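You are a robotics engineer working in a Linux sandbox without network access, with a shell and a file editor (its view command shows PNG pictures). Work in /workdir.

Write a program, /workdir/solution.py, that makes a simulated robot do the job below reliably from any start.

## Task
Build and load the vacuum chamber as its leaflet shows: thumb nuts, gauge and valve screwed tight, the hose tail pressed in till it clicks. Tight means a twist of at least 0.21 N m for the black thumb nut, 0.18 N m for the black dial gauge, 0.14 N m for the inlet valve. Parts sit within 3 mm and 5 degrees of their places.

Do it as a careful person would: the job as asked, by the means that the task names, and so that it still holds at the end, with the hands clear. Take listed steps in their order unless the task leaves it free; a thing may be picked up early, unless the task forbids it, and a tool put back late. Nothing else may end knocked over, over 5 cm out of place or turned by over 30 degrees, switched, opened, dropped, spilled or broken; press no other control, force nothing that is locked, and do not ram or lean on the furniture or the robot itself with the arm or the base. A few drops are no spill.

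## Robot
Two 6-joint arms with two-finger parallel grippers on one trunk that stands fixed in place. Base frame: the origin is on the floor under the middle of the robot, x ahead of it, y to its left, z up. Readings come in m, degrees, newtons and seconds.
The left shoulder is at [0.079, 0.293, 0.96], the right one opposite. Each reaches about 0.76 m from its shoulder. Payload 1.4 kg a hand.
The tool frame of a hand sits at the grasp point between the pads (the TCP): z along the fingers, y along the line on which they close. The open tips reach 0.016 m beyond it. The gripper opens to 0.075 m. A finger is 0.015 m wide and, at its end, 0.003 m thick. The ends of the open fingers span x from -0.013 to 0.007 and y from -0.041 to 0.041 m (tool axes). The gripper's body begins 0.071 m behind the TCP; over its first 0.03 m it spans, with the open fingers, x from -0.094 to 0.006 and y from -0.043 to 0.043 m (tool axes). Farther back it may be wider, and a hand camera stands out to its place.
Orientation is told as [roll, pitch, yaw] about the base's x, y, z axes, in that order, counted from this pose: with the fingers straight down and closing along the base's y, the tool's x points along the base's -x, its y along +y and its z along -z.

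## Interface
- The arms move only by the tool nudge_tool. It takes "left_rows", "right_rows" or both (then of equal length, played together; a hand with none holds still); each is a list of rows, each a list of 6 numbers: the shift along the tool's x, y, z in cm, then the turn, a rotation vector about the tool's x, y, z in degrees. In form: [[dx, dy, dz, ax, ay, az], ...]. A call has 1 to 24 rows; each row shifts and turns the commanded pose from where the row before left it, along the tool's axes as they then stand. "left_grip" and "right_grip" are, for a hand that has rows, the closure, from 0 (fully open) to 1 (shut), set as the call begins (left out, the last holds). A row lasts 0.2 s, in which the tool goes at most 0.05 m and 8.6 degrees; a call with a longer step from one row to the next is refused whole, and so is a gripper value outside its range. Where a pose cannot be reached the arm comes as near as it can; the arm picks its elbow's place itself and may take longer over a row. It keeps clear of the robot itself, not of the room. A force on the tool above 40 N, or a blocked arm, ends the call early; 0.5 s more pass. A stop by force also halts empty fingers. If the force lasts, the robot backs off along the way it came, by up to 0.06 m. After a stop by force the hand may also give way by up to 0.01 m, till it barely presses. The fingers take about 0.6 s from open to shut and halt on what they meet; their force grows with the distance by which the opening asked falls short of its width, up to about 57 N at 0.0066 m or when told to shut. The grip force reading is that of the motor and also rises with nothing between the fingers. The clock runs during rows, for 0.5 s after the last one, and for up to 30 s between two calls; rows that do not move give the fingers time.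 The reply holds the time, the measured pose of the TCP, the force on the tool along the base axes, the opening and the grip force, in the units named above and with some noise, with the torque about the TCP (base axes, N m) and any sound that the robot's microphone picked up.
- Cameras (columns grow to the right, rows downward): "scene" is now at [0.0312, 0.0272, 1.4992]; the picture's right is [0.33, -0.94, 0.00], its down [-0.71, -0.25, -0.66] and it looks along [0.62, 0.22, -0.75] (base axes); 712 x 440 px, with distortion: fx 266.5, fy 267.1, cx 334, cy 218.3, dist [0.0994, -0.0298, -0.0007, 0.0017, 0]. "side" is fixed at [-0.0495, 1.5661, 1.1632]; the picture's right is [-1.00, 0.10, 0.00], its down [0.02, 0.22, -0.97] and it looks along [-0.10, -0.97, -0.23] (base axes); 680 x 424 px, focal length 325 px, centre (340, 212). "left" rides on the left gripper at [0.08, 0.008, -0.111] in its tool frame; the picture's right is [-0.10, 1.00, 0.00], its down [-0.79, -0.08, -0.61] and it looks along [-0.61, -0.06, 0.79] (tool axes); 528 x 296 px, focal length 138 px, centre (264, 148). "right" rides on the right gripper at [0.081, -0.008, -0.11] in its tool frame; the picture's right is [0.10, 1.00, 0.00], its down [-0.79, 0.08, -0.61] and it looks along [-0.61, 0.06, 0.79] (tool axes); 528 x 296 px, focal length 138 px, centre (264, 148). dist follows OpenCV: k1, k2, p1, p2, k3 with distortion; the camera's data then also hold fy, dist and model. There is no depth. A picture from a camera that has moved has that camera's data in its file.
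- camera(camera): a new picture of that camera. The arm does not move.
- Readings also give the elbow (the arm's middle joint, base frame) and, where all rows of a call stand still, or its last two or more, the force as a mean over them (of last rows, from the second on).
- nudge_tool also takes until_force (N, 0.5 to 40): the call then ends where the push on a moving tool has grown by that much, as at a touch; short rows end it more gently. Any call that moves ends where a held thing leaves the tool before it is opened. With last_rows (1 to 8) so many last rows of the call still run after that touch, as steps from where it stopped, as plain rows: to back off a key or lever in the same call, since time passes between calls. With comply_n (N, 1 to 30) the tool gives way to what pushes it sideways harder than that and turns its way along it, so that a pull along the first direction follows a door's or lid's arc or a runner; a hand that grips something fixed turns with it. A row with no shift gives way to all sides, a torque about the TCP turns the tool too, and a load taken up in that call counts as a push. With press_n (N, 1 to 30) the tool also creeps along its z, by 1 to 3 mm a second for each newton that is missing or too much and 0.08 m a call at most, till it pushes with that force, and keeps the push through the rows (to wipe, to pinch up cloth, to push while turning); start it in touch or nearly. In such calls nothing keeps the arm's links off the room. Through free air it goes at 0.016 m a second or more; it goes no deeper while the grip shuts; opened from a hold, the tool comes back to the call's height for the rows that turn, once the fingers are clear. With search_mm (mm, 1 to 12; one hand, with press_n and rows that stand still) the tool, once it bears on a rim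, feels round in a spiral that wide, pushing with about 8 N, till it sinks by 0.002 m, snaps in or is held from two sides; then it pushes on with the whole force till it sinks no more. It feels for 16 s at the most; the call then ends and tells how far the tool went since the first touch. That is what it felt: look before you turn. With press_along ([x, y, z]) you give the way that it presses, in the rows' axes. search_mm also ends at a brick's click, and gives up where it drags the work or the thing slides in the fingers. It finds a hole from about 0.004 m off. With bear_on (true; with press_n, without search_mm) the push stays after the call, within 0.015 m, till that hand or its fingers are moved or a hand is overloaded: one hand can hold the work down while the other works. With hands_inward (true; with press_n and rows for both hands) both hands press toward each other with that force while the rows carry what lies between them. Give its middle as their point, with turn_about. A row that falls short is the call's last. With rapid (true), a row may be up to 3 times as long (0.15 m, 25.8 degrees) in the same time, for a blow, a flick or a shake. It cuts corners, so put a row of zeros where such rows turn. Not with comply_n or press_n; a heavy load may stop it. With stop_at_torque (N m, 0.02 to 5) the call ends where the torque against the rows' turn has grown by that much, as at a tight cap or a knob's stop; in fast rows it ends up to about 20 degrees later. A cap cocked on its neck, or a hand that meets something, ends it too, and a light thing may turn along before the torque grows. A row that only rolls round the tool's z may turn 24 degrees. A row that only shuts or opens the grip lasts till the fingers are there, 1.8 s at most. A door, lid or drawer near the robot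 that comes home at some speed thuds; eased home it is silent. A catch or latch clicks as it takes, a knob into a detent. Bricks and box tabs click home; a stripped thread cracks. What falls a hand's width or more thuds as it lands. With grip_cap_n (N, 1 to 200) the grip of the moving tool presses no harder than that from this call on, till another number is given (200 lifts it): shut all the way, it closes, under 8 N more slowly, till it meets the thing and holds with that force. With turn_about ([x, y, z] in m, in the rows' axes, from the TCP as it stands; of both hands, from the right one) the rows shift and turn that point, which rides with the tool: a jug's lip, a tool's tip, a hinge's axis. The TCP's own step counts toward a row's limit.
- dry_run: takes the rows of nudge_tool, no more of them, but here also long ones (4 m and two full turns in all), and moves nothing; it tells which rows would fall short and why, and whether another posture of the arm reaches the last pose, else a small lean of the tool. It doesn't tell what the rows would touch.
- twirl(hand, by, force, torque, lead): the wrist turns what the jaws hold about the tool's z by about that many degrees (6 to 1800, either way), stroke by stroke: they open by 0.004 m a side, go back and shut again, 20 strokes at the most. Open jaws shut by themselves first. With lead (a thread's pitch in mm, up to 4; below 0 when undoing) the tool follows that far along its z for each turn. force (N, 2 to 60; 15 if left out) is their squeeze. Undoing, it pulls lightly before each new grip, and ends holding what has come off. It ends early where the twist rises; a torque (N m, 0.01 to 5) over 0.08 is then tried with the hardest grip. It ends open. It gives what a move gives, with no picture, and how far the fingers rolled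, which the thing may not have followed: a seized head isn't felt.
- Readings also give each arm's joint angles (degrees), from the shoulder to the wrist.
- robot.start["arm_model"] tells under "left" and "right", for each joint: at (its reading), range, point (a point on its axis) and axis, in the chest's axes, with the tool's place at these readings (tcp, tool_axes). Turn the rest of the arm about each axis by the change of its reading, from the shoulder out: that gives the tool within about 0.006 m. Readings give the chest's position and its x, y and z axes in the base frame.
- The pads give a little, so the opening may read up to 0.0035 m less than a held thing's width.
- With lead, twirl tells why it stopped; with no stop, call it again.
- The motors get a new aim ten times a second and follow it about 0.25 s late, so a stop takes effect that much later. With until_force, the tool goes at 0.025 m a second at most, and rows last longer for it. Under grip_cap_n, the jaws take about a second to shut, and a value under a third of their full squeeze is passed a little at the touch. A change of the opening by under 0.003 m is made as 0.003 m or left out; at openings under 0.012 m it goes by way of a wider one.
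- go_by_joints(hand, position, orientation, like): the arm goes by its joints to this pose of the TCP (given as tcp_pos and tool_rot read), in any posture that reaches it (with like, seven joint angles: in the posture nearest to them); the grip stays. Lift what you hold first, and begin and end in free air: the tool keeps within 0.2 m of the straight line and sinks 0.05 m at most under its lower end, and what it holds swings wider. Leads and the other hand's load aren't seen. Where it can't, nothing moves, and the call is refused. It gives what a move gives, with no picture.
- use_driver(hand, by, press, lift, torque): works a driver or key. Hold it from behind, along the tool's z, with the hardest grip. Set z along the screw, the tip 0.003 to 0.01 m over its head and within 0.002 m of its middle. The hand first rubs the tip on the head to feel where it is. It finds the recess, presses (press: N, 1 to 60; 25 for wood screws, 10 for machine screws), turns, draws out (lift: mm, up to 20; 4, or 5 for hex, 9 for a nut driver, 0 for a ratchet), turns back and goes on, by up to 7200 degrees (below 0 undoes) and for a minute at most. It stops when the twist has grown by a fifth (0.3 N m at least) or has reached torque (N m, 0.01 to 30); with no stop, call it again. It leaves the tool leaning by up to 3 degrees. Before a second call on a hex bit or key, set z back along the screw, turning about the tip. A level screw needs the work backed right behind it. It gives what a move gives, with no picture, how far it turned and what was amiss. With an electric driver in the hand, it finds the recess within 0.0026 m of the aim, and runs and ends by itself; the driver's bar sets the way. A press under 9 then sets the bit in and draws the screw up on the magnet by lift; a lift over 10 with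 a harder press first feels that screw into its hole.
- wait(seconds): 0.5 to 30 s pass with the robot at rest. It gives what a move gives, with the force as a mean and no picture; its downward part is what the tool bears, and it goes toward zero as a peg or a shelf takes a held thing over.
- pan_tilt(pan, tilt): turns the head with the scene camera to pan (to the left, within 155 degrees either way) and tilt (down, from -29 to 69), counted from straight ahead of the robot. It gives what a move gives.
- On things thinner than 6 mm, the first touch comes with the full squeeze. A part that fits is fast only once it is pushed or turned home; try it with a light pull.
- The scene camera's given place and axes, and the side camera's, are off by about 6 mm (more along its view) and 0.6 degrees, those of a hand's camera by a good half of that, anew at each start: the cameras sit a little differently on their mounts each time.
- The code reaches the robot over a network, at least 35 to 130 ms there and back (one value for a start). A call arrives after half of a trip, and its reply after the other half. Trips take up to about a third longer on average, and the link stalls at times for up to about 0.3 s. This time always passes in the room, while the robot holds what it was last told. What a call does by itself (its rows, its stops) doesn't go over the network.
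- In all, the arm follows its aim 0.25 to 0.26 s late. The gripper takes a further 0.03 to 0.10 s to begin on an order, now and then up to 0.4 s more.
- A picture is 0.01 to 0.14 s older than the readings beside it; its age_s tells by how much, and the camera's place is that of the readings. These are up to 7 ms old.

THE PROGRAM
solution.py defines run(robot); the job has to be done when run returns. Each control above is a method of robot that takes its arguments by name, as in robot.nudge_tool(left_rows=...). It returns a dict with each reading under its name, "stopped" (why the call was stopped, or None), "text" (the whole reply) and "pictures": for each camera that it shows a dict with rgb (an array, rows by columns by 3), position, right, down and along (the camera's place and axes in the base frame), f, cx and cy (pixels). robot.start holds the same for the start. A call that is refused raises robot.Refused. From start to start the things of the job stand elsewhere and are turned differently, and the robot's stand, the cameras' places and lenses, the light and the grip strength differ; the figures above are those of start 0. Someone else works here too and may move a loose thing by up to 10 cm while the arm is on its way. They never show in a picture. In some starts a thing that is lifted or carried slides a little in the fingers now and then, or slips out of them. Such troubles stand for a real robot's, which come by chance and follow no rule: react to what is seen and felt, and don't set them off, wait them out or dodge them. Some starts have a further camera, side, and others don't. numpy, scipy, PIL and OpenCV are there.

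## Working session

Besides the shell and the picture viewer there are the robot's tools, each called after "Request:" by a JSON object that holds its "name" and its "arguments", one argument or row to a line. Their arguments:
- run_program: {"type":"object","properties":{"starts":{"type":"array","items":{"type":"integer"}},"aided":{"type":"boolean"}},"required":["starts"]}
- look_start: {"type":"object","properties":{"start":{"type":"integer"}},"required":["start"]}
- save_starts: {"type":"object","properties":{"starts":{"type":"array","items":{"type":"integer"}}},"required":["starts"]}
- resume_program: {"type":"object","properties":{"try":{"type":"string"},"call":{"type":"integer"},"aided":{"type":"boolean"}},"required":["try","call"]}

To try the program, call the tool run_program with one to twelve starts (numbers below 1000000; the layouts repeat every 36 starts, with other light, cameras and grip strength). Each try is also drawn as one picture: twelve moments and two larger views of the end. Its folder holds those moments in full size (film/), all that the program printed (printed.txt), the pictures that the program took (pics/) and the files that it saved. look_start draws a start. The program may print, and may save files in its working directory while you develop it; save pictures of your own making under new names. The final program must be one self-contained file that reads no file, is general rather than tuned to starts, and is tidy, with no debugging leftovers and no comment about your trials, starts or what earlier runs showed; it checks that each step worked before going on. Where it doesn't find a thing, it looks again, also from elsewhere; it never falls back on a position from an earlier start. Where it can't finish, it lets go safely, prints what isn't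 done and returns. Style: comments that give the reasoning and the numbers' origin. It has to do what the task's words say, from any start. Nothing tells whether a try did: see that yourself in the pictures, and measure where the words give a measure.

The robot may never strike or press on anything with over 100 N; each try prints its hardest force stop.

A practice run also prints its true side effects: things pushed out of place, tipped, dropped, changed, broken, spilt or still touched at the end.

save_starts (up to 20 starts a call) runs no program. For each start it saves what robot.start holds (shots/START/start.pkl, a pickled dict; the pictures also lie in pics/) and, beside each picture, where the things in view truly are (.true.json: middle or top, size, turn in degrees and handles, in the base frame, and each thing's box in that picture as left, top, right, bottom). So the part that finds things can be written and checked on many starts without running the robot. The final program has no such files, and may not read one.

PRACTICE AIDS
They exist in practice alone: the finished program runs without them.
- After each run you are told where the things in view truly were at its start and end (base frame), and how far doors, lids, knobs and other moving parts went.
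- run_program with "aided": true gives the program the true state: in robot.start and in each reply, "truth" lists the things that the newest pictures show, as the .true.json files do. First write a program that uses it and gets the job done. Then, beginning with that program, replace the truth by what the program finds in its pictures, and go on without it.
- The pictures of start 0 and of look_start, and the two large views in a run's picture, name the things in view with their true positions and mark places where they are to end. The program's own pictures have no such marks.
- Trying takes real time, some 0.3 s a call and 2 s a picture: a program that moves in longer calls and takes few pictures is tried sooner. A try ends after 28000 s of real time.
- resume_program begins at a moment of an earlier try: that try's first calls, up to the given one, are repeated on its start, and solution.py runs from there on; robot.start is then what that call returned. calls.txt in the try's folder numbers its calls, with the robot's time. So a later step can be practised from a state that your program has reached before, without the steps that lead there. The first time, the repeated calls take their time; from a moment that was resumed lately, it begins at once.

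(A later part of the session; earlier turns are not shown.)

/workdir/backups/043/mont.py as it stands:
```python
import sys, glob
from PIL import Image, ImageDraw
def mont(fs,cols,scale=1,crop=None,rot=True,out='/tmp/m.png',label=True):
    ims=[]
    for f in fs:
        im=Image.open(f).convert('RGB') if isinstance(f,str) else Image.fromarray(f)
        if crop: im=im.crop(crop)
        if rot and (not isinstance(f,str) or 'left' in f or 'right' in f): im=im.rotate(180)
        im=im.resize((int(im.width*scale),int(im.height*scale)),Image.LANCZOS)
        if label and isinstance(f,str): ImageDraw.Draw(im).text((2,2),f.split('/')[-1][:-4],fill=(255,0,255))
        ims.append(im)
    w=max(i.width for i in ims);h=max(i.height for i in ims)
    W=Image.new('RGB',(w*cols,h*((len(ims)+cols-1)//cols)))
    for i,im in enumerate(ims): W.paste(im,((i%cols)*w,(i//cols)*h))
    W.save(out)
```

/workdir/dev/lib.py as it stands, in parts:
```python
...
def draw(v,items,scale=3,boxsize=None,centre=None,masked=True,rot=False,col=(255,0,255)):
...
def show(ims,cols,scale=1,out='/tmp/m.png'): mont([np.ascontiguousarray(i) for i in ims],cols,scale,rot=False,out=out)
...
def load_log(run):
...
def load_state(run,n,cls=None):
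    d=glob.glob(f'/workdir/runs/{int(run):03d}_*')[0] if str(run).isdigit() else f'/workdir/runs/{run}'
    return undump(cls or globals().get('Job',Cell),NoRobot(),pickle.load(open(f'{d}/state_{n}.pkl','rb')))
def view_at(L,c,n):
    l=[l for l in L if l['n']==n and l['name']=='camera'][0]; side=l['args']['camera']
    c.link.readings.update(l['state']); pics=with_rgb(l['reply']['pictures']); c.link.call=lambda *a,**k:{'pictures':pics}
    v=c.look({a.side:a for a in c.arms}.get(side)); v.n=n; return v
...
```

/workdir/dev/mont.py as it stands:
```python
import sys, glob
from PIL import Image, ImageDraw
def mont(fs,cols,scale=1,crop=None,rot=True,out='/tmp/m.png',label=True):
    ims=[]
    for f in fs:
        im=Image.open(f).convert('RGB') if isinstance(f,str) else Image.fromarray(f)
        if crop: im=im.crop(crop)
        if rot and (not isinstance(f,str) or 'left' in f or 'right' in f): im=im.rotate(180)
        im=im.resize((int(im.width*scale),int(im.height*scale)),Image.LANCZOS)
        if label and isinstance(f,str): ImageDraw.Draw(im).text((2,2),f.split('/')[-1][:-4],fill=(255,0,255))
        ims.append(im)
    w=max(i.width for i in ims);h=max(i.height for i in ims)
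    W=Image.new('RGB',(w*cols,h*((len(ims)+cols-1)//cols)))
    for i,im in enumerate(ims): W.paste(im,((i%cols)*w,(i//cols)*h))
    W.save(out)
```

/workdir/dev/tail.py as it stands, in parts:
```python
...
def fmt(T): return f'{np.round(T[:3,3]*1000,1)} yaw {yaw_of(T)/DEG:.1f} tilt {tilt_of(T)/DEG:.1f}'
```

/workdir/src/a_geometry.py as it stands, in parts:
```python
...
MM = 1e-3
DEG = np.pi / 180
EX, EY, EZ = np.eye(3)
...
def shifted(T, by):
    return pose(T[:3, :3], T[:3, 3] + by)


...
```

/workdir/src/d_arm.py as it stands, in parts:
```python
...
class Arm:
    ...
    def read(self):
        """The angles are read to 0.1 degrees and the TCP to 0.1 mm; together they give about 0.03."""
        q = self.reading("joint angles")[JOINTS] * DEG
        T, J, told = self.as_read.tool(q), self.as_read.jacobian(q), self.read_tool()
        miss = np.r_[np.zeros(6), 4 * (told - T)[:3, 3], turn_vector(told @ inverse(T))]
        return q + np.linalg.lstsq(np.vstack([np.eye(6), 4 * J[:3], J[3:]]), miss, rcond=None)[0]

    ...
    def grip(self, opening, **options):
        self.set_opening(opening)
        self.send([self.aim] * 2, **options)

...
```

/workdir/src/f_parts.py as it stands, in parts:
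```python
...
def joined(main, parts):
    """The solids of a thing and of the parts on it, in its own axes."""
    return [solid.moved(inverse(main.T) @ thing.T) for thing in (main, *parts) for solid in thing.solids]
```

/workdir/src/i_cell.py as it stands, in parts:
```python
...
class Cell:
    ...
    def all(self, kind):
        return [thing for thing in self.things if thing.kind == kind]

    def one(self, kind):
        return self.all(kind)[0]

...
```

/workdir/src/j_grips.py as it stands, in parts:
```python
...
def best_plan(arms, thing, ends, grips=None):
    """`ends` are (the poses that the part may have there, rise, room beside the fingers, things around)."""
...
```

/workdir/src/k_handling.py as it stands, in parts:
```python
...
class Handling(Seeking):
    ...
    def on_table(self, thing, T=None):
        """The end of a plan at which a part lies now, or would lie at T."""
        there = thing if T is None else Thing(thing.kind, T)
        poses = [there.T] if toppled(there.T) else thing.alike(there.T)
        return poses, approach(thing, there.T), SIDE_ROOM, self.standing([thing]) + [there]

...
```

```bash
cd /workdir && cat src/l_arranging.py; cat dev/full.py; cat dev/lib.py
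```

```text
# ---------------------------------------------------------------------------
# Arranging the table. The arms can circle a screw only within about 0.52 m of their
# shoulders, so the base is drawn near first, and parts in its way are set aside.
# ---------------------------------------------------------------------------

BASE_RADIUS = 88 * MM
DRAG_ROOM = 5 * MM  # between the open fingers and the base's spigot
BOTHER = {"nut": 1.0, "cradle": 1.0, "sinker": 1.0, "tube": 3.0}  # of setting a part aside; the rest stay put


def segment_distance(points, start, ends):
    """The least level distance of any of the points from each way from `start` to one of `ends`."""
    ways, points = (ends - start)[:, None, :2], (points - start)[:, :2]
    share = np.clip(np.sum(points * ways, -1) / (np.sum(ways * ways, -1) + 1e-12), 0, 1)
    return norm(points - share[..., None] * ways).min(1)


class Arranging(Handling):
    def free_spots(self, thing, arms, reserved):
        """Places on the table for a part, roomy and handy for these arms, best first."""
        size = norm(thing.size) / 2 + 5 * MM if toppled(thing.T) else norm(thing.corners[:, :2]).max()
        nearest = max(self.front + size + 0.01, 0.29)  # any nearer, the hand meets the trunk
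        spots = grid(np.arange(nearest, 0.68, 0.01), np.arange(-0.3, self.left_end - size, 0.01), TABLE)
        room = np.min([t.shadow_distance(spots) - 0.2 * t.bounds[1][2]
                       for t in self.standing([thing]) + reserved], 0) - size
        cost = (0.02 / np.clip(room, 1e-6, 0.05)) ** 2 + norm(spots - thing.T[:3, 3]) / 0.25
        cost += np.max([(np.abs(reach_to(arm, spots) - 0.38) / 0.17) ** 3 for arm in arms], 0)
        if thing.kind == "lid":  # only there does it lie level
            yield self.one("stand").T[:3, 3]
        yield from (spot for _, spot in cheapest(spots, np.where(room > 6 * MM, cost, np.inf), 0.04))

    def put_down(self, arm, T):
        way = upright_ways(arm, T @ inverse(arm.in_hand), LIFT)
        self.make_room(arm, way)
        self.go(arm, way[-1], 0.02)
        arm.move(arm.hover(T, 8 * MM))
        arm.swing_to(T[2, 3] + 3 * MM)
        arm.dip(T[2, 3] - 4 * MM)
        self.let_go(arm, shifted(T, (arm.part - T)[:3, 3] * [1, 1, 0]), LIFT + 10 * MM, SIDE_ROOM)

    def lay_by(self, arm):
        """Put the held part down wherever this grip allows."""
        thing, fall = arm.held, 0 if arm.grasp.rough else max(MM - arm.grasp.tip, 0)  # the fingertips may reach under it
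        for spot, rest in itertools.product(itertools.islice(self.free_spots(thing, [arm], []), 8), thing.rests()):
            end = thing.laid_out(rest, spot + fall * EZ, every=True), LIFT, SIDE_ROOM, self.standing()
            plan = best_plan([arm], thing, [end], [arm.grasp])
            if plan.arm:
                self.put_down(arm, plan.poses[0])
                thing.T = lifted(thing.T, -fall)
                return
        raise Failed(f"no free place for the {thing.kind}")

    def set_aside(self, thing, reserved=(), onward=()):
        """Move a loose part to a free place, from where it is easy to take on to the `onward` end.

        A toppled part is righted on the way; failing that, it is laid so that it can be righted next.
        """
        here, moves, rests = self.on_table(thing), [], thing.rests()
        arm = best_plan(self.arms, thing, [here]).arm
        if not arm:
            return self.draw_out(thing)
        arms = [arm] + [best_plan(self.arms, thing, [end]).arm or arm for end in onward]
        own = int(np.argmax([max(rest[2] @ T[2, :3] for T in thing.alike(thing.T)) for rest in rests]))
        rests = rests[own if thing.kind in STEMMED else 0:own + 1]
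        for spot in itertools.islice(self.free_spots(thing, arms, list(reserved)), 8):
            for rank, rest in enumerate(rests):
                unfinished = (tilt_of(rest) / (25 * DEG)) ** 2
                if any(cost < unfinished + 3 for cost, _ in moves):
                    continue
                better = [U for other in rests[:rank] for T in thing.laid_out(other, spot, every=True)
                          for U in (thing.alike(T) if thing.symmetry else [T])]
                ends = [(better, LIFT, SIDE_ROOM, self.standing([thing]))] if better else onward
                for T in thing.laid_out(rest, spot):
                    poses, *there = self.on_table(thing, T)
                    plan = best_plan(self.arms, thing, [here, (thing.alike(T) if thing.symmetry else poses, *there)])
                    if plan.arm:
                        then = best_plan(self.arms, thing, [(poses, *there), *ends]).cost
                        then = then if rest is rests[-1] else min(then, 12)  # a better rest is a gain in any case
                        moves.append((plan.cost + then + unfinished * self.random.uniform(1, 1.2), plan))
            cost, plan = min(moves, key=lambda move: move[0], default=(np.inf, None))
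            if cost < np.inf:
                note("ASIDE", thing.kind, plan.arm.side, plan.cost, cost, plan.grip.lean / DEG, fmt(thing.T), fmt(plan.poses[1]))  #dev
                self.take(plan, thing)
                self.put_down(plan.arm, plan.poses[1])
                return self.locate(thing) if plan.grip.rough else None  # it may have settled otherwise
        raise Failed(f"no free place for the {thing.kind}")

    def slides(self, thing):
        """Level ways on which a part meets nothing, with the cost of taking it at their ends."""
        others, corners = self.standing([thing]), apply(thing.T, thing.corners) + 3 * MM * EZ
        for length, angle in itertools.product((0.04, 0.07, 0.1), np.arange(12) * 30 * DEG):
            way = length * turn(angle * EZ)[:, 0]
            gaps = np.array([[t.distance(corners + share * way, 0.01).min() for t in others]
                             for share in np.linspace(0, 1, 6)])
            if (gaps >= np.minimum(gaps[0], 0.01) - MM).all() and (corners + way)[:, 0].min() > self.front:
                yield best_plan(self.arms, thing, [self.on_table(thing, shifted(thing.T, way))]).cost + length / 0.03, way

    def strokes(self, thing, way):
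        """Ways to put the shut fingertips on a part's leading edge and move them by `way`: (cost, arm, postures).

        Rolled on its side, the hand can lean lower than for any grip, and reaches 4 cm farther.
        """
        middle = apply(thing.T, thing.middle)
        edge = ((apply(thing.T, thing.corners) - middle) @ unit(way)).max()
        inset = 21 * MM if "gasket" in thing.kind else 10 * MM  # rubber clings to the table, so it is hooked by its hole
        column = middle + unit(way) * max(edge - inset, 0) + np.outer(np.arange(60, -60, -1) * MM, EZ)
        touch = column[np.argmax(thing.distance(column, 0.02) < 12 * MM)] - 10 * MM * EZ
        for arm, lean, roll in itertools.product(self.arms, (0, 20, 40, 50, 55, 60, 64), (0, 45, -45, 90, -90)):
            out = touch - arm.chain.root
            axes = hand_axes(np.arctan2(out[1], out[0]), lean * DEG, roll * DEG)
            tools = [pose(axes, touch - FINGER_END * MM * axes[:, 2] + share * way) for share in (0, 0.5, 1)]
            q = upright_ways(arm, np.array(tools), LIFT)
            if arm.room(q).min() > DEG:
                yield Space(arm, self.standing([thing])).crowding(q, 0).max() + 8 * DEG / arm.room(q).min(), arm, q

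    def draw_out(self, thing):
        """Slide a part that no hand can take to where one can, pressing on it with 3 N."""
        draws = [(cost + more, arm, q, way) for cost, way in self.slides(thing) if cost < np.inf
                 for more, arm, q in self.strokes(thing, way) if more < 15]
        if not draws or np.ptp(thing.corners @ thing.T[2, :3]) > 0.06:  # a tall part would topple
            raise Failed(f"neither hand can take the {thing.kind}")
        cost, arm, q, way = min(draws, key=lambda draw: draw[0])
        note("DRAW", thing.kind, arm.side, cost, way * 1000, q[0, 0] / DEG)  #dev
        self.make_room(arm, q.reshape(-1, 6))
        arm.grip(0)
        self.go(arm, q[0, -1])
        arm.move(arm.hover(arm.chain.tool(q[0, 0]), 8 * MM))
        arm.dip(arm.chain.tool(q[0, 0])[2, 3] - 10 * MM)
        note("  touch", (arm.tool - arm.chain.tool(q[0, 0]))[:3, 3] * 1000)  #dev
        arm.move(shifted(arm.tool, way), 0.005, push=pushing(-2 * EZ, *[unit(way) - 3 * EZ] * 4), at=FINGER_END * MM * EZ)
        note("  drawn", (arm.tool - arm.chain.tool(q[0, 0]))[:3, 3] * 1000)  #dev
        thing.T = shifted(thing.T, way)
        arm.rest()
        arm.rise(LIFT)
        self.locate(thing)

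    def in_the_way(self, thing, sites):
        """Whether the base would come too near a thing on its way to each site."""
        start = self.one("base").T[:3, 3]
        gap = segment_distance(apply(thing.T, thing.corners), start, np.vstack([start, sites])) - BASE_RADIUS
        return gap[1:] < min(12 * MM, gap[0] - 1 * MM)

    def sites(self):
        """Places for the base with their costs, the cheapest first."""
        base = self.one("base")
        start = base.T[:3, 3]
        sites = np.vstack([start, grid(np.arange(self.front + 0.095, 0.6, 0.01), np.arange(-0.02, 0.22, 0.01), TABLE)])
        rods = sites[:, None] - start + apply(base.T, np.insert(RODS, 2, 0, axis=1) * MM)
        left, right = (reach_to(arm, rods) for arm in self.arms)
        # One arm has to circle each rod; the right one has to reach the middle with the tray's parts.
        cost = (np.maximum(np.minimum(left, right).max(1) - 0.47, 0) / 0.035) ** 2
        cost += (np.maximum(right.mean(1) - 0.53, 0) / 0.045) ** 2
        drag = 1 + norm(sites - start) / 0.15
        for thing in self.standing([base]):
            drag[self.in_the_way(thing, sites)] += BOTHER.get(thing.kind, np.inf)
        return cheapest(sites, cost + np.r_[0, drag[1:]], 0.025)

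    def base_way(self, site):
        base = self.one("base")
        return [Thing("base", shifted(base.T, share * (site - base.T[:3, 3]))) for share in np.linspace(0, 1, 6)]

    def movable(self):
        """The parts that may be set aside; the nuts last, since they find room anywhere."""
        return sorted((t for t in self.things if t.kind in BOTHER), key=lambda t: (t.kind == "nut", t.T[0, 3]))

    def homeless(self, site):
        """How many parts in the base's way would find no free place."""
        trial, count = copy.copy(self), 0
        trial.things = [copy.copy(thing) for thing in self.things]
        for thing in trial.movable():
            if trial.in_the_way(thing, site):
                spot = next(trial.free_spots(thing, [self.nearer_arm(thing)], self.base_way(site)), None)
                thing.T, count = (thing.T, count + 1) if spot is None else (flat(*spot), count)
        return count

    def clear_way(self, site):
        """Set aside what lies in the base's way, and what would be hard to take once the chamber stands at the site."""
        base, reserved = self.one("base"), self.base_way(site)
        chamber = Thing("chamber", flat(*site), [Round(86, (0, ROD_TOP))])
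        for thing in self.movable():
            now, then = (best_plan(self.arms, thing, [(*self.on_table(thing)[:3], around_it)]).cost
                         for around_it in (self.standing(), self.standing([base]) + [reserved[-1], chamber]))
            if self.in_the_way(thing, site) or (then > now + 3 and list(self.free_spots(thing, self.arms, reserved))):
                self.persist(thing, lambda: self.set_aside(thing, reserved))

    def drag_plan(self, site):
        base = self.one("base")
        way, grips, stages = site - base.T[:3, 3], grips_for("base"), self.base_way(site)
        things = [t for t in self.standing([base]) if not self.in_the_way(t, site)]
        for grip in grips:  # a pull that misses the middle twists the grip
            miss = norm(np.cross(unit(way), base.T[:3, :3] @ grip.T[:3, 3] * [1, 1, 0]))
            grip.cost = (grip.cost + miss / 0.025) * len(stages) / 2
        return best_plan(self.arms, base, [([t.T], APPROACH["base"], DRAG_ROOM, things + [t]) for t in stages], grips)

    def drag_base(self, site):
        """Slide the base by the wall of its spigot; it is too heavy to lift, and moves at about 15 N."""
        base, plan = self.one("base"), self.drag_plan(site)
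        if not plan.arm:
            raise Failed("no way to draw the base near")
        note("DRAG", plan.arm.side, plan.cost, plan.grip.lean / DEG, (site - base.T[:3, 3]) * 1000, base.T[:3, :3] @ plan.grip.T[:3, 3] * 1000)  #dev
        self.reach_for(plan, base, DRAG_ROOM)
        self.close_on(plan.arm, base, plan.grip)
        try:
            self.pull(plan.arm, base, site - base.T[:3, 3])
        finally:
            plan.arm.rest(3)
            plan.arm.grip(plan.grip.width + 2 * DRAG_ROOM)
            plan.arm.rise(APPROACH["base"])
        self.find_again(base, plan.arm, 15 * MM)

    def pull(self, arm, thing, way):
        """Go `way` in short stretches; the force is raised while the hand lags, and eased while it leads."""
        start, in_hand = arm.tool, inverse(arm.tool) @ thing.T
        middle, count = apply(in_hand, 20 * MM * EZ), int(norm(way) / 0.015) + 1
        last, push = np.zeros(6), np.r_[13 * unit(way), 0, 0, 0]
        for k in range(count):
            here, there = (shifted(start, way * share / count) for share in (k, k + 1))
            arm.follow(arm.timed(arm.line(there, here), 0.004), push=[last, push], at=middle)
            self.set_pose(thing, arm.tool @ in_hand)
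            lag, twist = apply(there, middle) - apply(arm.tool, middle), turn_vector(there @ inverse(arm.tool))[2]
            note("    pull", push, lag * 1000, twist / DEG, arm.opening * 1000)  #dev
            last, push = push, push + np.r_[250 * lag[:2], 0, 0, 0, 5 * twist]
            if norm(push[:2]) > 28 or arm.opening < 1 * MM:
                raise Failed(f"the {thing.kind} does not follow the hand")

    def measure_base(self):
        """Fit the base anew from both hands: all that follows is measured against it."""
        base, lid, views = self.one("base"), [lid for lid in self.all("lid") if lid.fitted], []
        for arm in self.arms:
            out = unit((base.T[:3, 3] - arm.chain.root) * [1, 1, 0])
            at = base.T[:3, 3] - (0.13 if lid else 0.07) * out + 0.21 * EZ  # clear of what stands on the lid
            q = arm.chain.solve(pose(hand_axes(np.arctan2(out[1], out[0]), 35 * DEG), at))
            if arm.room(q) > 2 * DEG:
                self.make_room(arm, q[None])
                self.go(arm, q)
                views.append(self.look(arm))
        # It may have slid in the fingers; a centimetre off, its round rims still match by 0.35.
        starts = (base.T @ flat(x * MM, y * MM, 0, yaw * DEG) for x, y, yaw in itertools.product(*[(0, -12, 12)] * 2, (0, -8, 8)))
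        solids, others = joined(base, lid), self.hiding(base, *lid)
        fits = [Fit(views, solids, T, (6, 6, 1, 0.3, 0.3, 3), others, (5, 4, 3, 2, 1.5, 1.5)) for T in starts]
        fit = max(fits, key=lambda fit: fit.match + 0.05 * (fit is fits[0]))
        note("BASE", fmt(base.T), fmt(fit.T), fit.match)  #dev
        if fit.match < (0.35 if base.sought else 0.5):
            raise Missing(base)
        self.set_pose(base, fit.T)
_run=run; _recover=Job.recover; MISHAPS=[0]
def _rec(self,*a,**k):
    MISHAPS[0]+=1
    if MISHAPS[0]>12 or self.link.readings.get('clock',0)>3600: self.finish(); raise RuntimeError('dev limit')
    return _recover(self,*a,**k)
Job.recover=_rec
def _t(robot):
    _run(robot); LOG.append(dict(name='camera',n=CALLS[0]+1,args=dict(camera='scene'),reply=_slim(robot.camera(camera='scene')),wall=time.time()-T0))
run=guarded(_t)
"""dev: loads src/*.py into one namespace and adds offline helpers"""
import glob, pickle, sys, os, json
sys.path.insert(0,'/workdir/dev')
for _f in sorted(glob.glob('/workdir/src/*.py')): exec(compile(open(_f).read(),_f,'exec'))
from mont import mont
np.set_printoptions(precision=3,suppress=True,linewidth=170)
def read_tool(s,h): return pose(Rotation.from_euler('xyz',s[h+'_tool_rot'],degrees=True).as_matrix()@FINGERS_DOWN,s[h+'_tcp_pos'])
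def draw(v,items,scale=3,boxsize=None,centre=None,masked=True,rot=False,col=(255,0,255)):
    im=cv2.resize(v.rgb,None,fx=scale,fy=scale,interpolation=cv2.INTER_CUBIC); U=[np.zeros((0,2))]
    for m,T in items:
        o=Outline(v,m,T,[i for i in items if i[0] is not m and not isinstance(i[0][0],Wire)],masked); U.append(o.at)
        for u in (o.at+.5)*scale-.5: cv2.circle(im,(int(round(u[0])),int(round(u[1]))),0 if scale<4 else 1,col,-1)
    if boxsize is not None:
        U=np.vstack(U); c=v.project(np.array(centre)) if centre is not None else (U.min(0)+U.max(0))/2 if len(U) else v.middle
        bw,bh=(boxsize,boxsize) if np.isscalar(boxsize) else boxsize
        x0=int(np.clip(c[0]*scale-bw/2,0,im.shape[1]-bw)); y0=int(np.clip(c[1]*scale-bh/2,0,im.shape[0]-bh)); im=im[y0:y0+bh,x0:x0+bw]
    return np.ascontiguousarray(im[::-1,::-1] if rot else im)
def shape_fit(views,poses,make,P,free,reach=1.5,iters=4,spread=(1,1,1,.2,.2,.2),masked=True,others=(),quiet=False):
    """shape parameters (mm) and one pose per view, each held toward its start"""
    P0=list(poses); W=np.diag(1/(np.array(spread)*np.repeat([MM,DEG],3))**2)
    for it in range(iters):
        nf=len(free); H=np.zeros((nf,nf)); bb=np.zeros(nf); st=[]; ss=0;sw=0
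        for v,To,Tp in zip(views,poses,P0):
            mk=(lambda P: make(P,v)) if make.__code__.co_argcount==2 else make
            o=Outline(v,mk(P),To,others,masked); eye=inverse(o.to_camera)[:3,3]; Js=[]
            if len(o.at)<6: st.append((np.zeros((6,6)),np.zeros((6,nf)),np.zeros(6))); continue
            for k in free:
                X2=np.vstack([c for s in mk({**P,k:P[k]+1e-4}) for c in s.curves(eye)])[:,:3]
                Js.append(((o.pixels(X2[o.shown])-o.at)*o.normals).sum(1)/1e-4 if len(X2)==len(o.shown) else np.zeros(len(o.at)))
            Js=np.stack(Js,1); d,w=o.measure(reach); w=o.weights*w/(1+(d/(reach*.5))**2)**2/.25; J=o.jacobian(); back=inverse(To)@Tp
            A=np.linalg.inv(J.T@(J*w[:,None])+W); B=J.T@(Js*w[:,None]); c=J.T@(w*d)+W@np.r_[back[:3,3],turn_vector(back)]
            H+=Js.T@(Js*w[:,None])-B.T@A@B; bb+=Js.T@(w*d)-B.T@A@c; st.append((A,B,c)); ss+=(w*d*d).sum(); sw+=w.sum()
        x=np.linalg.solve(H+np.eye(nf)*.3,bb)
        P={**P,**{k:P[k]+dx for k,dx in zip(free,x)}}; poses=[To@nudged(A@(c-B@x)) for To,(A,B,c) in zip(poses,st)]
    if not quiet: print({k:round(float(P[k]),2) for k in free},'rms',round(np.sqrt(ss/sw),3))
    return P,poses
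def ortho(V,To,z,ext,res=.25,centre=(0,0),mode='median',hide=None):
    xs=np.arange(-ext,ext,res)+res/2; X=np.stack(np.meshgrid(xs+centre[0],-xs+centre[1]),-1); X=np.dstack([X,np.full(X.shape[:2],z)])*MM; out=[]
    for k,v in enumerate(V):
        T=To[k] if isinstance(To,list) else To
        uv=v.project(apply(T,X)); im=sample(v.rgb,uv).astype(np.float32); im[~v.usable(uv)]=np.nan; out.append(im)
    import warnings; warnings.simplefilter('ignore')
    return np.nan_to_num((np.nanmedian if mode=='median' else np.nanmean)(out,0)).clip(0,255).astype(np.uint8)
def ticks(im,x0,y1,res,step=10):
    h,w=im.shape[:2]; im=np.ascontiguousarray(im)
    for x in np.arange(np.ceil(x0/step)*step,x0+w*res,step): u=int((x-x0)/res); cv2.line(im,(u,0),(u,8),(255,0,255)); cv2.putText(im,f'{x:.0f}',(u-8,20),0,.35,(255,0,255))
    for y in np.arange(np.floor(y1/step)*step,y1-h*res,-step): u=int((y1-y)/res); cv2.line(im,(0,u),(8,u),(255,0,255)); cv2.putText(im,f'{y:.0f}',(10,u+4),0,.35,(255,0,255))
    return im
class FakeLink:
    def __init__(s,start): s.readings=dict(start); s.pic=None
    def call(s,name,**k): return {'pictures':s.pic}
def replay(run,start=None):
    """arms and views of a logged run"""
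    L=pickle.load(open(f'/workdir/runs/{run}/log.pkl','rb'))
    st=L[0]['start'] if 'start' in L[0] else pickle.load(open(f'/workdir/shots/{start}/start.pkl','rb'))
    link=FakeLink(st); arms={h:Arm(link,h) for h in ('left','right')}; V=[]
    for i,l in enumerate(L):
        if l['name']=='camera':
            c=l['args']['camera']; link.readings.update(l['state']); link.pic=l['pics']
            V.append(arms[c].look() if c in arms else View(l['pics'][c])); V[-1].index=i; V[-1].state=l['state']
    return L,arms,V
def load1():
    """start 1 close-ups (009) and base views (006), bundle adjusted"""
    L,arms,V=replay('009_start1',1); L6,_,V6=replay('006_start1',1)
    cal,P,P6=pickle.load(open('/workdir/runs/009_start1/cal.pkl','rb'))
    for h in arms: arms[h].offsets,arms[h].mount=cal[h]
    for v,T in zip(V+V6,P+P6): v.T=T
    return arms,V,V6
def sideview(v,T,xr,zr,res=.25,y=0,step=None):
    """picture resampled on the plane y=const of frame T (mm)"""
    xs=np.arange(xr[0],xr[1],res)+res/2; zs=np.arange(zr[1],zr[0],-res)-res/2
    X,Z=np.meshgrid(xs,zs); P=np.dstack([X,0*X+y,Z])*MM
    uv=v.project(apply(T,P)); im=sample(v.rgb,uv); im[~v.usable(uv)]=0
    return ticks(im,xr[0],zr[1],res,step or (10 if res<.6 else 50))
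def facing(v,x,y,z=.74):
    """frame at (x,y,z) whose -y points to the camera"""
    d=np.array([x,y])-v.T[:2,3]; return flat(x,y,z,np.arctan2(d[1],d[0])-np.pi/2)
def top(V,T,z,ext,res=.25,centre=(0,0),mode='median'): return ticks(ortho(V,T,z,ext,res,centre,mode),centre[0]-ext,centre[1]+ext,res)
def show(ims,cols,scale=1,out='/tmp/m.png'): mont([np.ascontiguousarray(i) for i in ims],cols,scale,rot=False,out=out)
def nearest(V,p,n,margin=12):
    vs=[v for v in V if v.arm and v.usable(v.project(np.array(p))+np.array([[0,0],[margin,0],[-margin,0],[0,margin],[0,-margin]])).all()]
    return sorted(vs,key=lambda v:apply(inverse(v.T),p)[2])[:n]
def measure_part(V,make,P,T,free,n=12,others=(),h=.01,spread=(4,4,3,.5,.5,3),reaches=(4,3,2,1.5,1.5),masked=True):
    vs=nearest(V,T[:3,3]+h*EZ,n)
    for i in range(2):
        f=Fit(vs,make(P),T,spread,others,reaches=reaches if i==0 else (2,1.5),start=None if i==0 else f.T)
        P,poses=shape_fit(vs,[f.T]*len(vs),make,P,free,reach=2 if i==0 else 1.5,iters=4,spread=(1,1,1,.2,.2,.2),others=others,quiet=i==0)
    print('  at',f.T[:3,3]*1000,'yaw',yaw_of(f.T)/DEG,'tilt',tilt_of(f.T)/DEG,'match',round(f.match,2),len(vs))
    return P,vs,poses
from PIL import Image
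def load_log(run):
    d=glob.glob(f'/workdir/runs/{int(run):03d}_*')[0] if str(run).isdigit() else f'/workdir/runs/{run}'
    L=pickle.load(open(d+'/log.pkl','rb')); state={}
    fs={c:sorted(glob.glob(d+f'/pics/*_{c}.png'),key=lambda f:int(os.path.basename(f).split('_')[0])) for c in ('left','right','scene','side')}
    for l in L:
        state={**state,**l['reply']}; l['state']=state
        for c,p in (l['reply'].get('pictures') or {}).items():
            if fs[c]: p['file']=fs[c].pop(0)
    return L
def with_rgb(pics): return {c:{**p,'rgb':np.array(Image.open(p['file']).convert('RGB'))} for c,p in pics.items() if 'file' in p}
def log_views(L,cal=None):
    link=FakeLink({**L[0]['reply'],'pictures':with_rgb(L[0]['reply']['pictures'])}); arms={h:Arm(link,h) for h in ('left','right')}; V=[]
    if cal:
        for h in arms: arms[h].offsets,arms[h].mount,arms[h].chain.root=cal[h]
    for l in L:
        if l['name']=='camera':
            c=l['args']['camera']; link.readings.update(l['state']); link.pic=with_rgb(l['reply']['pictures'])
            V.append(arms[c].look() if c in arms else View(link.pic[c])); V[-1].n=l['n']; V[-1].state=l['state']
    return arms,V
KIND={'chamber base':'base','flat black gasket':'black gasket','red rim gasket':'red gasket','clear chamber tube':'tube','white blank cradle':'cradle','steel sinker weight':'sinker','chamber lid':'lid','maple pen blank':'blank','wide steel washer':'washer','blue sealing ring':'ring','black thumb nut':'nut'}
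def truth(s):
    out={}
    for f in glob.glob(f'/workdir/shots/{s}/pics/*.true.json'):
        for t in json.load(open(f))['things']:
            k=KIND.get(t['name'],t['name']); T=flat(*t['centre'][:2],t['foot_top_z'][0],t['yaw']*DEG)
            if k=='lid': T=T@flat(0,-.0125,0)
            if not any(norm(T[:3,3]-U[:3,3])<.005 for U in out.get(k,[])): out.setdefault(k,[]).append(T)
    return out
exec(open('/workdir/dev/tail.py').read().replace('Link.call=_call',''))
def note(*a): print(*[f'{x:.2f}' if isinstance(x,float) else x for x in a])
def checkpoint(*a): pass
def snapshot(*a): pass
class NoRobot: start={}
def load_state(run,n,cls=None):
    d=glob.glob(f'/workdir/runs/{int(run):03d}_*')[0] if str(run).isdigit() else f'/workdir/runs/{run}'
    return undump(cls or globals().get('Job',Cell),NoRobot(),pickle.load(open(f'{d}/state_{n}.pkl','rb')))
def view_at(L,c,n):
    l=[l for l in L if l['n']==n and l['name']=='camera'][0]; side=l['args']['camera']
    c.link.readings.update(l['state']); pics=with_rgb(l['reply']['pictures']); c.link.call=lambda *a,**k:{'pictures':pics}
    v=c.look({a.side:a for a in c.arms}.get(side)); v.n=n; return v
def cams(L): return [(l['n'],l['args']['camera'][0]) for l in L if l['name']=='camera']
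def crop(v,p,scale=8,size=(640,480),items=(),rot=True):
    return draw(v,list(items),scale,size,np.array(p),rot=rot)
def load_snaps(run): return {d['n']:d for d in pickle.load(open(f'/workdir/runs/{run}/snaps.pkl','rb'))}
def from_snap(L,d):
    """cell, worker, seat and the views of one sight_seat"""
    d=copy.deepcopy(d); c=undump(Job,NoRobot(),d); s=dict(d['seat']); kind,T,eyes=s.pop('kind'),s.pop('T'),s.pop('eyes')
    seat=Seat.__new__(Seat); seat.__dict__.update(s,passes=None); seat.target=Thing(kind,T) if kind in('rod','port') else c.one(kind)
    V=[view_at(L,c,d['n']+1+k) for k in range(len(eyes))]; seat.eyes=[v.arm for v in V]
    return c,V[0].arm,seat,V
def true_at(L,n):
    out={}
    for t in [l for l in L if l['n']==n][0]['reply'].get('truth') or []: out.setdefault(KIND.get(t['name'],t['name']),[]).append(t)
    return out
def scatter(x,y,c=None,ylim=None,size=(500,400),title=''):
    x,y=np.array(x,float),np.array(y,float); w,h=size; im=np.full((h,w,3),255,np.uint8); x0,x1=np.percentile(x,[0,100]); y0,y1=ylim or (y.min(),y.max())
    U=lambda a:int(30+(a-x0)/(x1-x0)*(w-40)); V=lambda b:int(h-20-(b-y0)/(y1-y0)*(h-30))
    for a in np.linspace(x0,x1,7): cv2.line(im,(U(a),0),(U(a),h-20),(220,)*3); cv2.putText(im,f'{a:.1f}',(U(a)-12,h-6),0,.35,(0,0,0))
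    for b in np.linspace(y0,y1,7): cv2.line(im,(30,V(b)),(w,V(b)),(220,)*3); cv2.putText(im,f'{b:.1f}',(0,V(b)+4),0,.35,(0,0,0))
    for k,(a,b) in enumerate(zip(x,y)): t=0 if c is None else float(np.clip(c[k],0,1)); cv2.circle(im,(U(a),V(b)),1,(int(255*t),0,int(255*(1-t))),-1)
    cv2.putText(im,title,(40,20),0,.5,(0,0,0)); return im
Thing.searched=()
```

```bash
cd /workdir && grep -n "FAILED" runs/050_start163/notes.txt | head -8; awk 'NR>=560 && NR<=600' runs/050_start163/notes.txt | cut -c1-150 | head -5; grep -n "SITE\|PLAN washer\|PLAN nut" runs/050_start163/notes.txt; grep -n "FAILED\|SITE\|PLAN\|DRAW\|ASIDE" runs/050_start157/notes.txt | cut -c1-150| head -40
```

```text
564: 549 FAILED out of the right arm's reach
570: 557 FAILED out of the right arm's reach
576: 564 FAILED out of the right arm's reach
582: 570 FAILED out of the right arm's reach
600: 594 FAILED out of the right arm's reach
726: 705 FAILED the nut is not where it was
826: 811 FAILED the base is not where it was
907: 939 FAILED the base is not where it was
 548     anchor right [10.42 -3.67  0.99] [ 0.25  0.4  -1.04] 0.77 0.61
 548     target [0.13 0.13 0.06] 0.83 0.73
 548     held [1.74 0.12 2.84] [ 0.01 -0.04  0.  ] 0.74 0.54 0.60 20.90
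 549 CHECKPOINT over washer wall 1127 clock 988.10
 549 FAILED out of the right arm's reach
14:  36 SITE [ 0.46 -0.02  0.74]
476: 474 PLAN washer right 0.82 18.00 22.00
513: 505 PLAN washer right 0.92 18.00 22.00
548: 536 PLAN washer right 1.31 24.00 22.00
585: 580 PLAN washer right 9.43 24.00 22.00
662: 645 PLAN nut right 0.54 24.00 30.00
723: 703 PLAN nut left 0.60 18.00 30.00
735: 724 PLAN nut left 0.51 18.00 30.00
793: 777 PLAN nut right 0.96 36.00 30.00
18:  36 SITE [0.46 0.11 0.74]
19:  36 ASIDE nut left 0.52 0.87 18.00 [399.6 121.7 739.8] yaw -0.0 tilt 0.0 [384.8 280.  740. ] yaw 90.0 tilt 0.0
46:  77 PLAN black gasket left 1.54 30.00 11.30
75: 107 DRAW cradle right 5.87 [-70.   0.   0.] [21.77 78.05 47.81  4.66 86.44 87.42]
128: 182 DRAW cradle right 5.85 [-70.   0.   0.] [21.84 78.28 47.32  4.92 86.44 87.42]
139: 207 DRAW cradle right 5.76 [-70.   0.   0.] [21.79 77.71 48.52  4.29 86.43 87.41]
190: 288 DRAW cradle right 5.59 [-70.   0.   0.] [21.82 77.12 49.75  3.64 86.42 87.4 ]
246: 360 ASIDE cradle left 3.78 6.69 42.00 [648.9   8.8 740.1] yaw 153.6 tilt 0.0 [430.4 340.  740. ] yaw 0.0 tilt 0.0
249: 363 FAILED the cradle is not where it was
304: 422 ASIDE cradle left 3.78 6.69 42.00 [648.9   8.8 740.1] yaw 153.6 tilt 0.0 [430.4 340.  740. ] yaw 0.0 tilt 0.0
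307: 424 FAILED the cradle is not where it was
352: 511 DRAW cradle right 4.36 [-70.   0.   0.] [23.5  78.97 38.14 23.41 86.94 86.86]
404: 584 FAILED neither hand can take the cradle
411: 589 FAILED neither hand can take the cradle
471: 635 DRAW cradle right 5.59 [-70.   0.   0.] [22.85 80.71 42.57  7.23 86.47 87.46]
509: 694 DRAW cradle right 5.01 [-70.   0.   0.] [22.37 77.35 48.59  4.57 86.43 87.42]
532: 735 FAILED neither hand can take the cradle
543: 745 DRAW cradle right 5.67 [-70.   0.   0.] [21.7  76.69 50.7   3.12 86.41 87.4 ]
549: 756 ASIDE cradle left 3.78 6.69 42.00 [647.7   7.5 739.9] yaw 154.6 tilt 0.8 [430.4 340.  740. ] yaw 0.0 tilt 0.0
560: 777 PLAN cradle left 2.91 30.00 30.00
595: 811 PLAN blank right 6.86 52.00 20.00
644: 856 ASIDE blank right 0.78 8.44 30.00 [ 493.1 -226.6  744.8] yaw -87.2 tilt 0.0 [564.1 -20.  740. ] yaw 120.0 tilt 0.0
656: 873 PLAN blank left 7.48 36.00 20.00
700: 916 PLAN blank right 5.45 42.00 20.00
742: 957 PLAN sinker left 1.08 18.00 30.00
772: 989 PLAN tube left 0.93 30.00 5.20
811:1024 DRAW red gasket left 4.68 [-100.    0.    0.] [ -6.85  80.52  50.23  -5.32  93.62 -87.36]
821:1049 PLAN red gasket left 1.32 42.00 13.00
856:1080 PLAN lid right 1.94 42.00 26.00
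1006:1216 FAILED the lid does not go into its seat
```

```bash
cd /workdir && export OMP_NUM_THREADS=1; ls runs/050_start157/state_* | xargs -n1 basename | tr '\n' ' '; echo; ls runs/050_start163/state_* | xargs -n1 basename | tr '\n' ' '; echo
cat > /tmp/a.py <<'E'
exec(open('/workdir/dev/lib.py').read())
c=load_state('050_start157',107); t=c.one('cradle'); print(fmt(t.T), fmt(c.one('leaflet').T))
def show_(tag):
    p=best_plan(c.arms,t,[c.on_table(t)]); print(tag,p.cost,p.arm and (p.arm.side,p.grip.lean/DEG,p.grip.width))
show_('with')
lf=c.one('leaflet'); c.things.remove(lf); show_('without')
for dx in (-2,-5,-10):
    T=t.T; t.T=shifted(T,dx*MM*EX); show_(f'without {dx}'); c.things.append(lf); show_(f'with {dx}'); c.things.remove(lf); t.T=T
E
cat > /tmp/b.py <<'E'
exec(open('/workdir/dev/lib.py').read())
c=load_state('050_start163',939); L=load_log('050_start163'); ims=[]
for n in (939,1066):
    v=view_at(L,c,n); b=c.one('base'); ims.append(draw(v,[(joined(b,[c.one('lid')]),b.T)]+[(t.solids,t.T) for t in c.all('nut')],2))
ims.append(cv2.resize(v.rgb,None,fx=2,fy=2,interpolation=cv2.INTER_CUBIC))
show(ims,2)
E
rm -f /tmp/m.png; (timeout 60 python /tmp/a.py &  timeout 60 python /tmp/b.py; wait); sed -n '75,80p;128,132p' runs/050_start157/notes.txt | cut -c1-160; sed -n '856,1006p' runs/050_start157/notes.txt | grep -v "anchor\|trim\|step" | cut -c1-150 | head -70
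```

```text
state_1000.pkl state_1008.pkl state_1024.pkl state_1060.pkl state_1066.pkl state_107.pkl state_1080.pkl state_1089.pkl state_1096.pkl state_1216.pkl state_363.pkl state_424.pkl state_584.pkl state_589.pkl state_735.pkl state_788.pkl state_794.pkl state_811.pkl state_821.pkl state_828.pkl state_856.pkl state_87.pkl state_889.pkl state_895.pkl state_916.pkl state_926.pkl state_934.pkl state_957.pkl state_96.pkl state_965.pkl state_974.pkl state_989.pkl 
state_1036.pkl state_105.pkl state_1054.pkl state_1069.pkl state_123.pkl state_134.pkl state_138.pkl state_154.pkl state_163.pkl state_171.pkl state_192.pkl state_207.pkl state_213.pkl state_275.pkl state_285.pkl state_290.pkl state_310.pkl state_320.pkl state_328.pkl state_347.pkl state_359.pkl state_368.pkl state_386.pkl state_395.pkl state_401.pkl state_437.pkl state_448.pkl state_455.pkl state_474.pkl state_484.pkl state_487.pkl state_505.pkl state_515.pkl state_520.pkl state_536.pkl state_546.pkl state_549.pkl state_557.pkl state_564.pkl state_570.pkl state_591.pkl state_594.pkl state_600.pkl state_645.pkl state_657.pkl state_660.pkl state_676.pkl state_705.pkl state_734.pkl state_737.pkl state_752.pkl state_788.pkl state_794.pkl state_808.pkl state_811.pkl state_939.pkl state_966.pkl state_97.pkl state_999.pkl 
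[721.7   9.2 740.1] yaw 154.3 tilt 0.0 [816.  80. 740.] yaw 0.0 tilt 0.0
with inf None
without inf None
without -2 inf None
with -2 inf None
without -5 inf None
with -5 inf None
without -10 inf None
with -10 inf None
 107 DRAW cradle right 5.87 [-70.   0.   0.] [21.77 78.05 47.81  4.66 86.44 87.42]
 112   touch [ 0.76 -0.17 -0.51]
 113   drawn [-78.86  -5.69 -18.12]
 116   watch 3.07 False [-111.98 -129.8   160.17]
 119   watch 1.71 False [-216.03   66.24  212.3 ]
 121   inspected cradle [651.72   9.17 740.  ] 0.55 [700.   16.8 759.6] yaw -0.4 tilt 176.3
 182 DRAW cradle right 5.85 [-70.   0.   0.] [21.84 78.28 47.32  4.92 86.44 87.42]
 187   touch [ 0.17  0.48 -0.24]
 188   drawn [-80.48  -4.6  -18.15]
 190   watch 2.77 False [-139.92 -115.57  164.3 ]
 193   watch 1.36 False [-210.27   58.18  184.74]
1080 PLAN lid right 1.94 42.00 26.00
1081   arrive right [-0.02 -0.07  0.46  0.02 -0.24 -0.06] False
1082   sight lid [ 0.09  1.39 -1.1 ] 0.27 0.88 0.78
1084   sight lid [-1.08 -0.17 -2.27] 0.13 0.88 0.86
1085       sank -8.05 1.38 0.67
1086       sank -1.38 0.80 0.67
1086   at grasp [ 0.46 -0.26  0.8 ] [-0.02  0.1  -0.21]
1087   opening 26.70 59.1
1089     held [0.47 0.37 1.15] [ 0.05 -0.24  0.33] 0.67 0.14 0.85 26.70
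1089 CHECKPOINT took lid wall 4130 clock 4116.40
1092   watch 3.07 False [-159.53  211.96   47.31]
1095     held [ 0.21 -0.37 -0.55] [-0.07  0.4  -0.43] 0.45 0.44 0.85 26.70
1096 CHECKPOINT over lid wall 4157 clock 4139.20
1098     held [ 0.15 -0.42 -0.45] [ 0.11  0.16 -0.06] 0.37 0.34 0.85 26.70
1098     miss [0.95 2.52] 0.20 askew 0.77 above 13.06
1099       sank -8.06 -0.78 0.68
1100       jogged [0.41 3.04 0.29] [ 0.51  0.72 -0.04]
1101       jogged [ 0.51  0.72 -0.04] [ 0.2   0.95 -0.07]
1102       jogged [ 0.2   0.95 -0.07] [ 0.14  1.03 -0.03]
1103       jogged [ 0.14  1.03 -0.03] [-0.2   1.03 -0.04]
1104       jogged [-0.2   1.03 -0.04] [-0.66 -0.1  -0.13]
1106     held [ 0.49 -0.26 -0.3 ] [-0.14 -0.35  0.33] 0.36 0.34 0.84 26.40
1106     miss [0.17 0.13] -0.54 askew 1.17 above 4.45
1107       jogged [ 0.17  0.13 -0.7 ] [-1.02 -1.69 -0.08]
1108       jogged [-1.02 -1.69 -0.08] [-0.92 -1.53 -0.01]
1109       jogged [-0.92 -1.53 -0.01] [-0.07 -1.01 -0.05]
1110       jogged [-0.07 -1.01 -0.05] [-0.2   0.05  0.17]
1113     under -3.17 at [ 0.2  -0.05 -0.17] [0.39 0.81]
1114       sank 4.50 -2.38 0.68
1115       sank 2.38 -2.22 0.68
1116       sank 2.22 -0.88 0.68
1118     held [-0.08  0.21 -0.05] [-0.17  0.61 -0.35] 0.36 0.24 0.85 26.40
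1118     miss [-0.54 -0.31] 0.19 askew 0.81 above 6.35
1119       jogged [-0.54 -0.31  0.25] [ 0.17 -0.97 -0.25]
1120       jogged [ 0.17 -0.97 -0.25] [-0.32  0.1   0.08]
1121       jogged [-0.32  0.1   0.08] [ 0.5  -0.25 -0.25]
1122       jogged [ 0.5  -0.25 -0.25] [-1.28  0.61  0.23]
1123       jogged [-1.28  0.61  0.23] [0.58 0.98 0.03]
1124       jogged [0.58 0.98 0.03] [-1.15 -1.84 -0.08]
1125     under -3.33 at [ 0.88  1.51 -0.19] [0.42 2.46]
1126       sank 4.50 -2.77 0.68
1127       sank 2.77 -2.22 0.68
1128       sank 2.22 -2.07 0.68
1130     held [-0.09  0.12  0.05] [ 0.    0.24 -0.07] 0.36 0.33 0.85 26.40
1130     miss [-0.62 -1.97] -0.04 askew 1.04 above 6.14
1131       jogged [-0.62 -1.97 -0.05] [-0.09 -0.56  0.02]
1132       jogged [-0.09 -0.56  0.02] [0.39 0.41 0.08]
1133       jogged [0.39 0.41 0.08] [-0.13  0.99  0.25]
1134       jogged [-0.13  0.99  0.25] [-0.06 -0.2   0.02]
1135     under -3.76 at [-0.21 -0.13 -0.3 ] [-0.3   0.43]
1136       sank 4.50 -2.62 0.68
1137       sank 2.62 -1.16 0.68
1139     held [ 0.07 -0.04 -0.09] [-0.03 -0.16  0.18] 0.36 0.36 0.85 26.40
1139     miss [ 1.24 -0.38] -0.00 askew 0.85 above 7.07
1140       jogged [ 1.24 -0.38 -0.01] [-0.05 -0.96 -0.  ]
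1141       jogged [-0.05 -0.96 -0.  ] [-0.52 -0.54  0.11]
1142       jogged [-0.52 -0.54  0.11] [-0.24 -0.64  0.09]
1143       jogged [-0.24 -0.64  0.09] [0.54 1.55 0.09]
1144       jogged [0.54 1.55 0.09] [ 0.93  0.46 -0.13]
1145       jogged [ 0.93  0.46 -0.13] [ 0.57 -0.22 -0.07]
1146     under -3.23 at [ 0.33  0.47 -0.04] [0.47 0.93]
1147       sank 4.50 -3.00 0.68
1148       sank 3.00 1.52 0.68
1150     held [ 0.04  0.07 -0.39] [-0.09  0.51 -0.42] 0.35 0.35 0.85 26.40
1150     miss [-1.72 -0.87] 0.17 askew 0.11 above 10.82
1151       jogged [-1.72 -0.87  0.22] [-0.87 -0.02  0.04]
1152       jogged [-0.87 -0.02  0.04] [ 0.7  -0.94 -0.27]
1153       jogged [ 0.7  -0.94 -0.27] [ 0.2  -0.41 -0.09]
1154       sank -4.92 1.39 0.68
1155       sank -1.39 1.38 0.68
```

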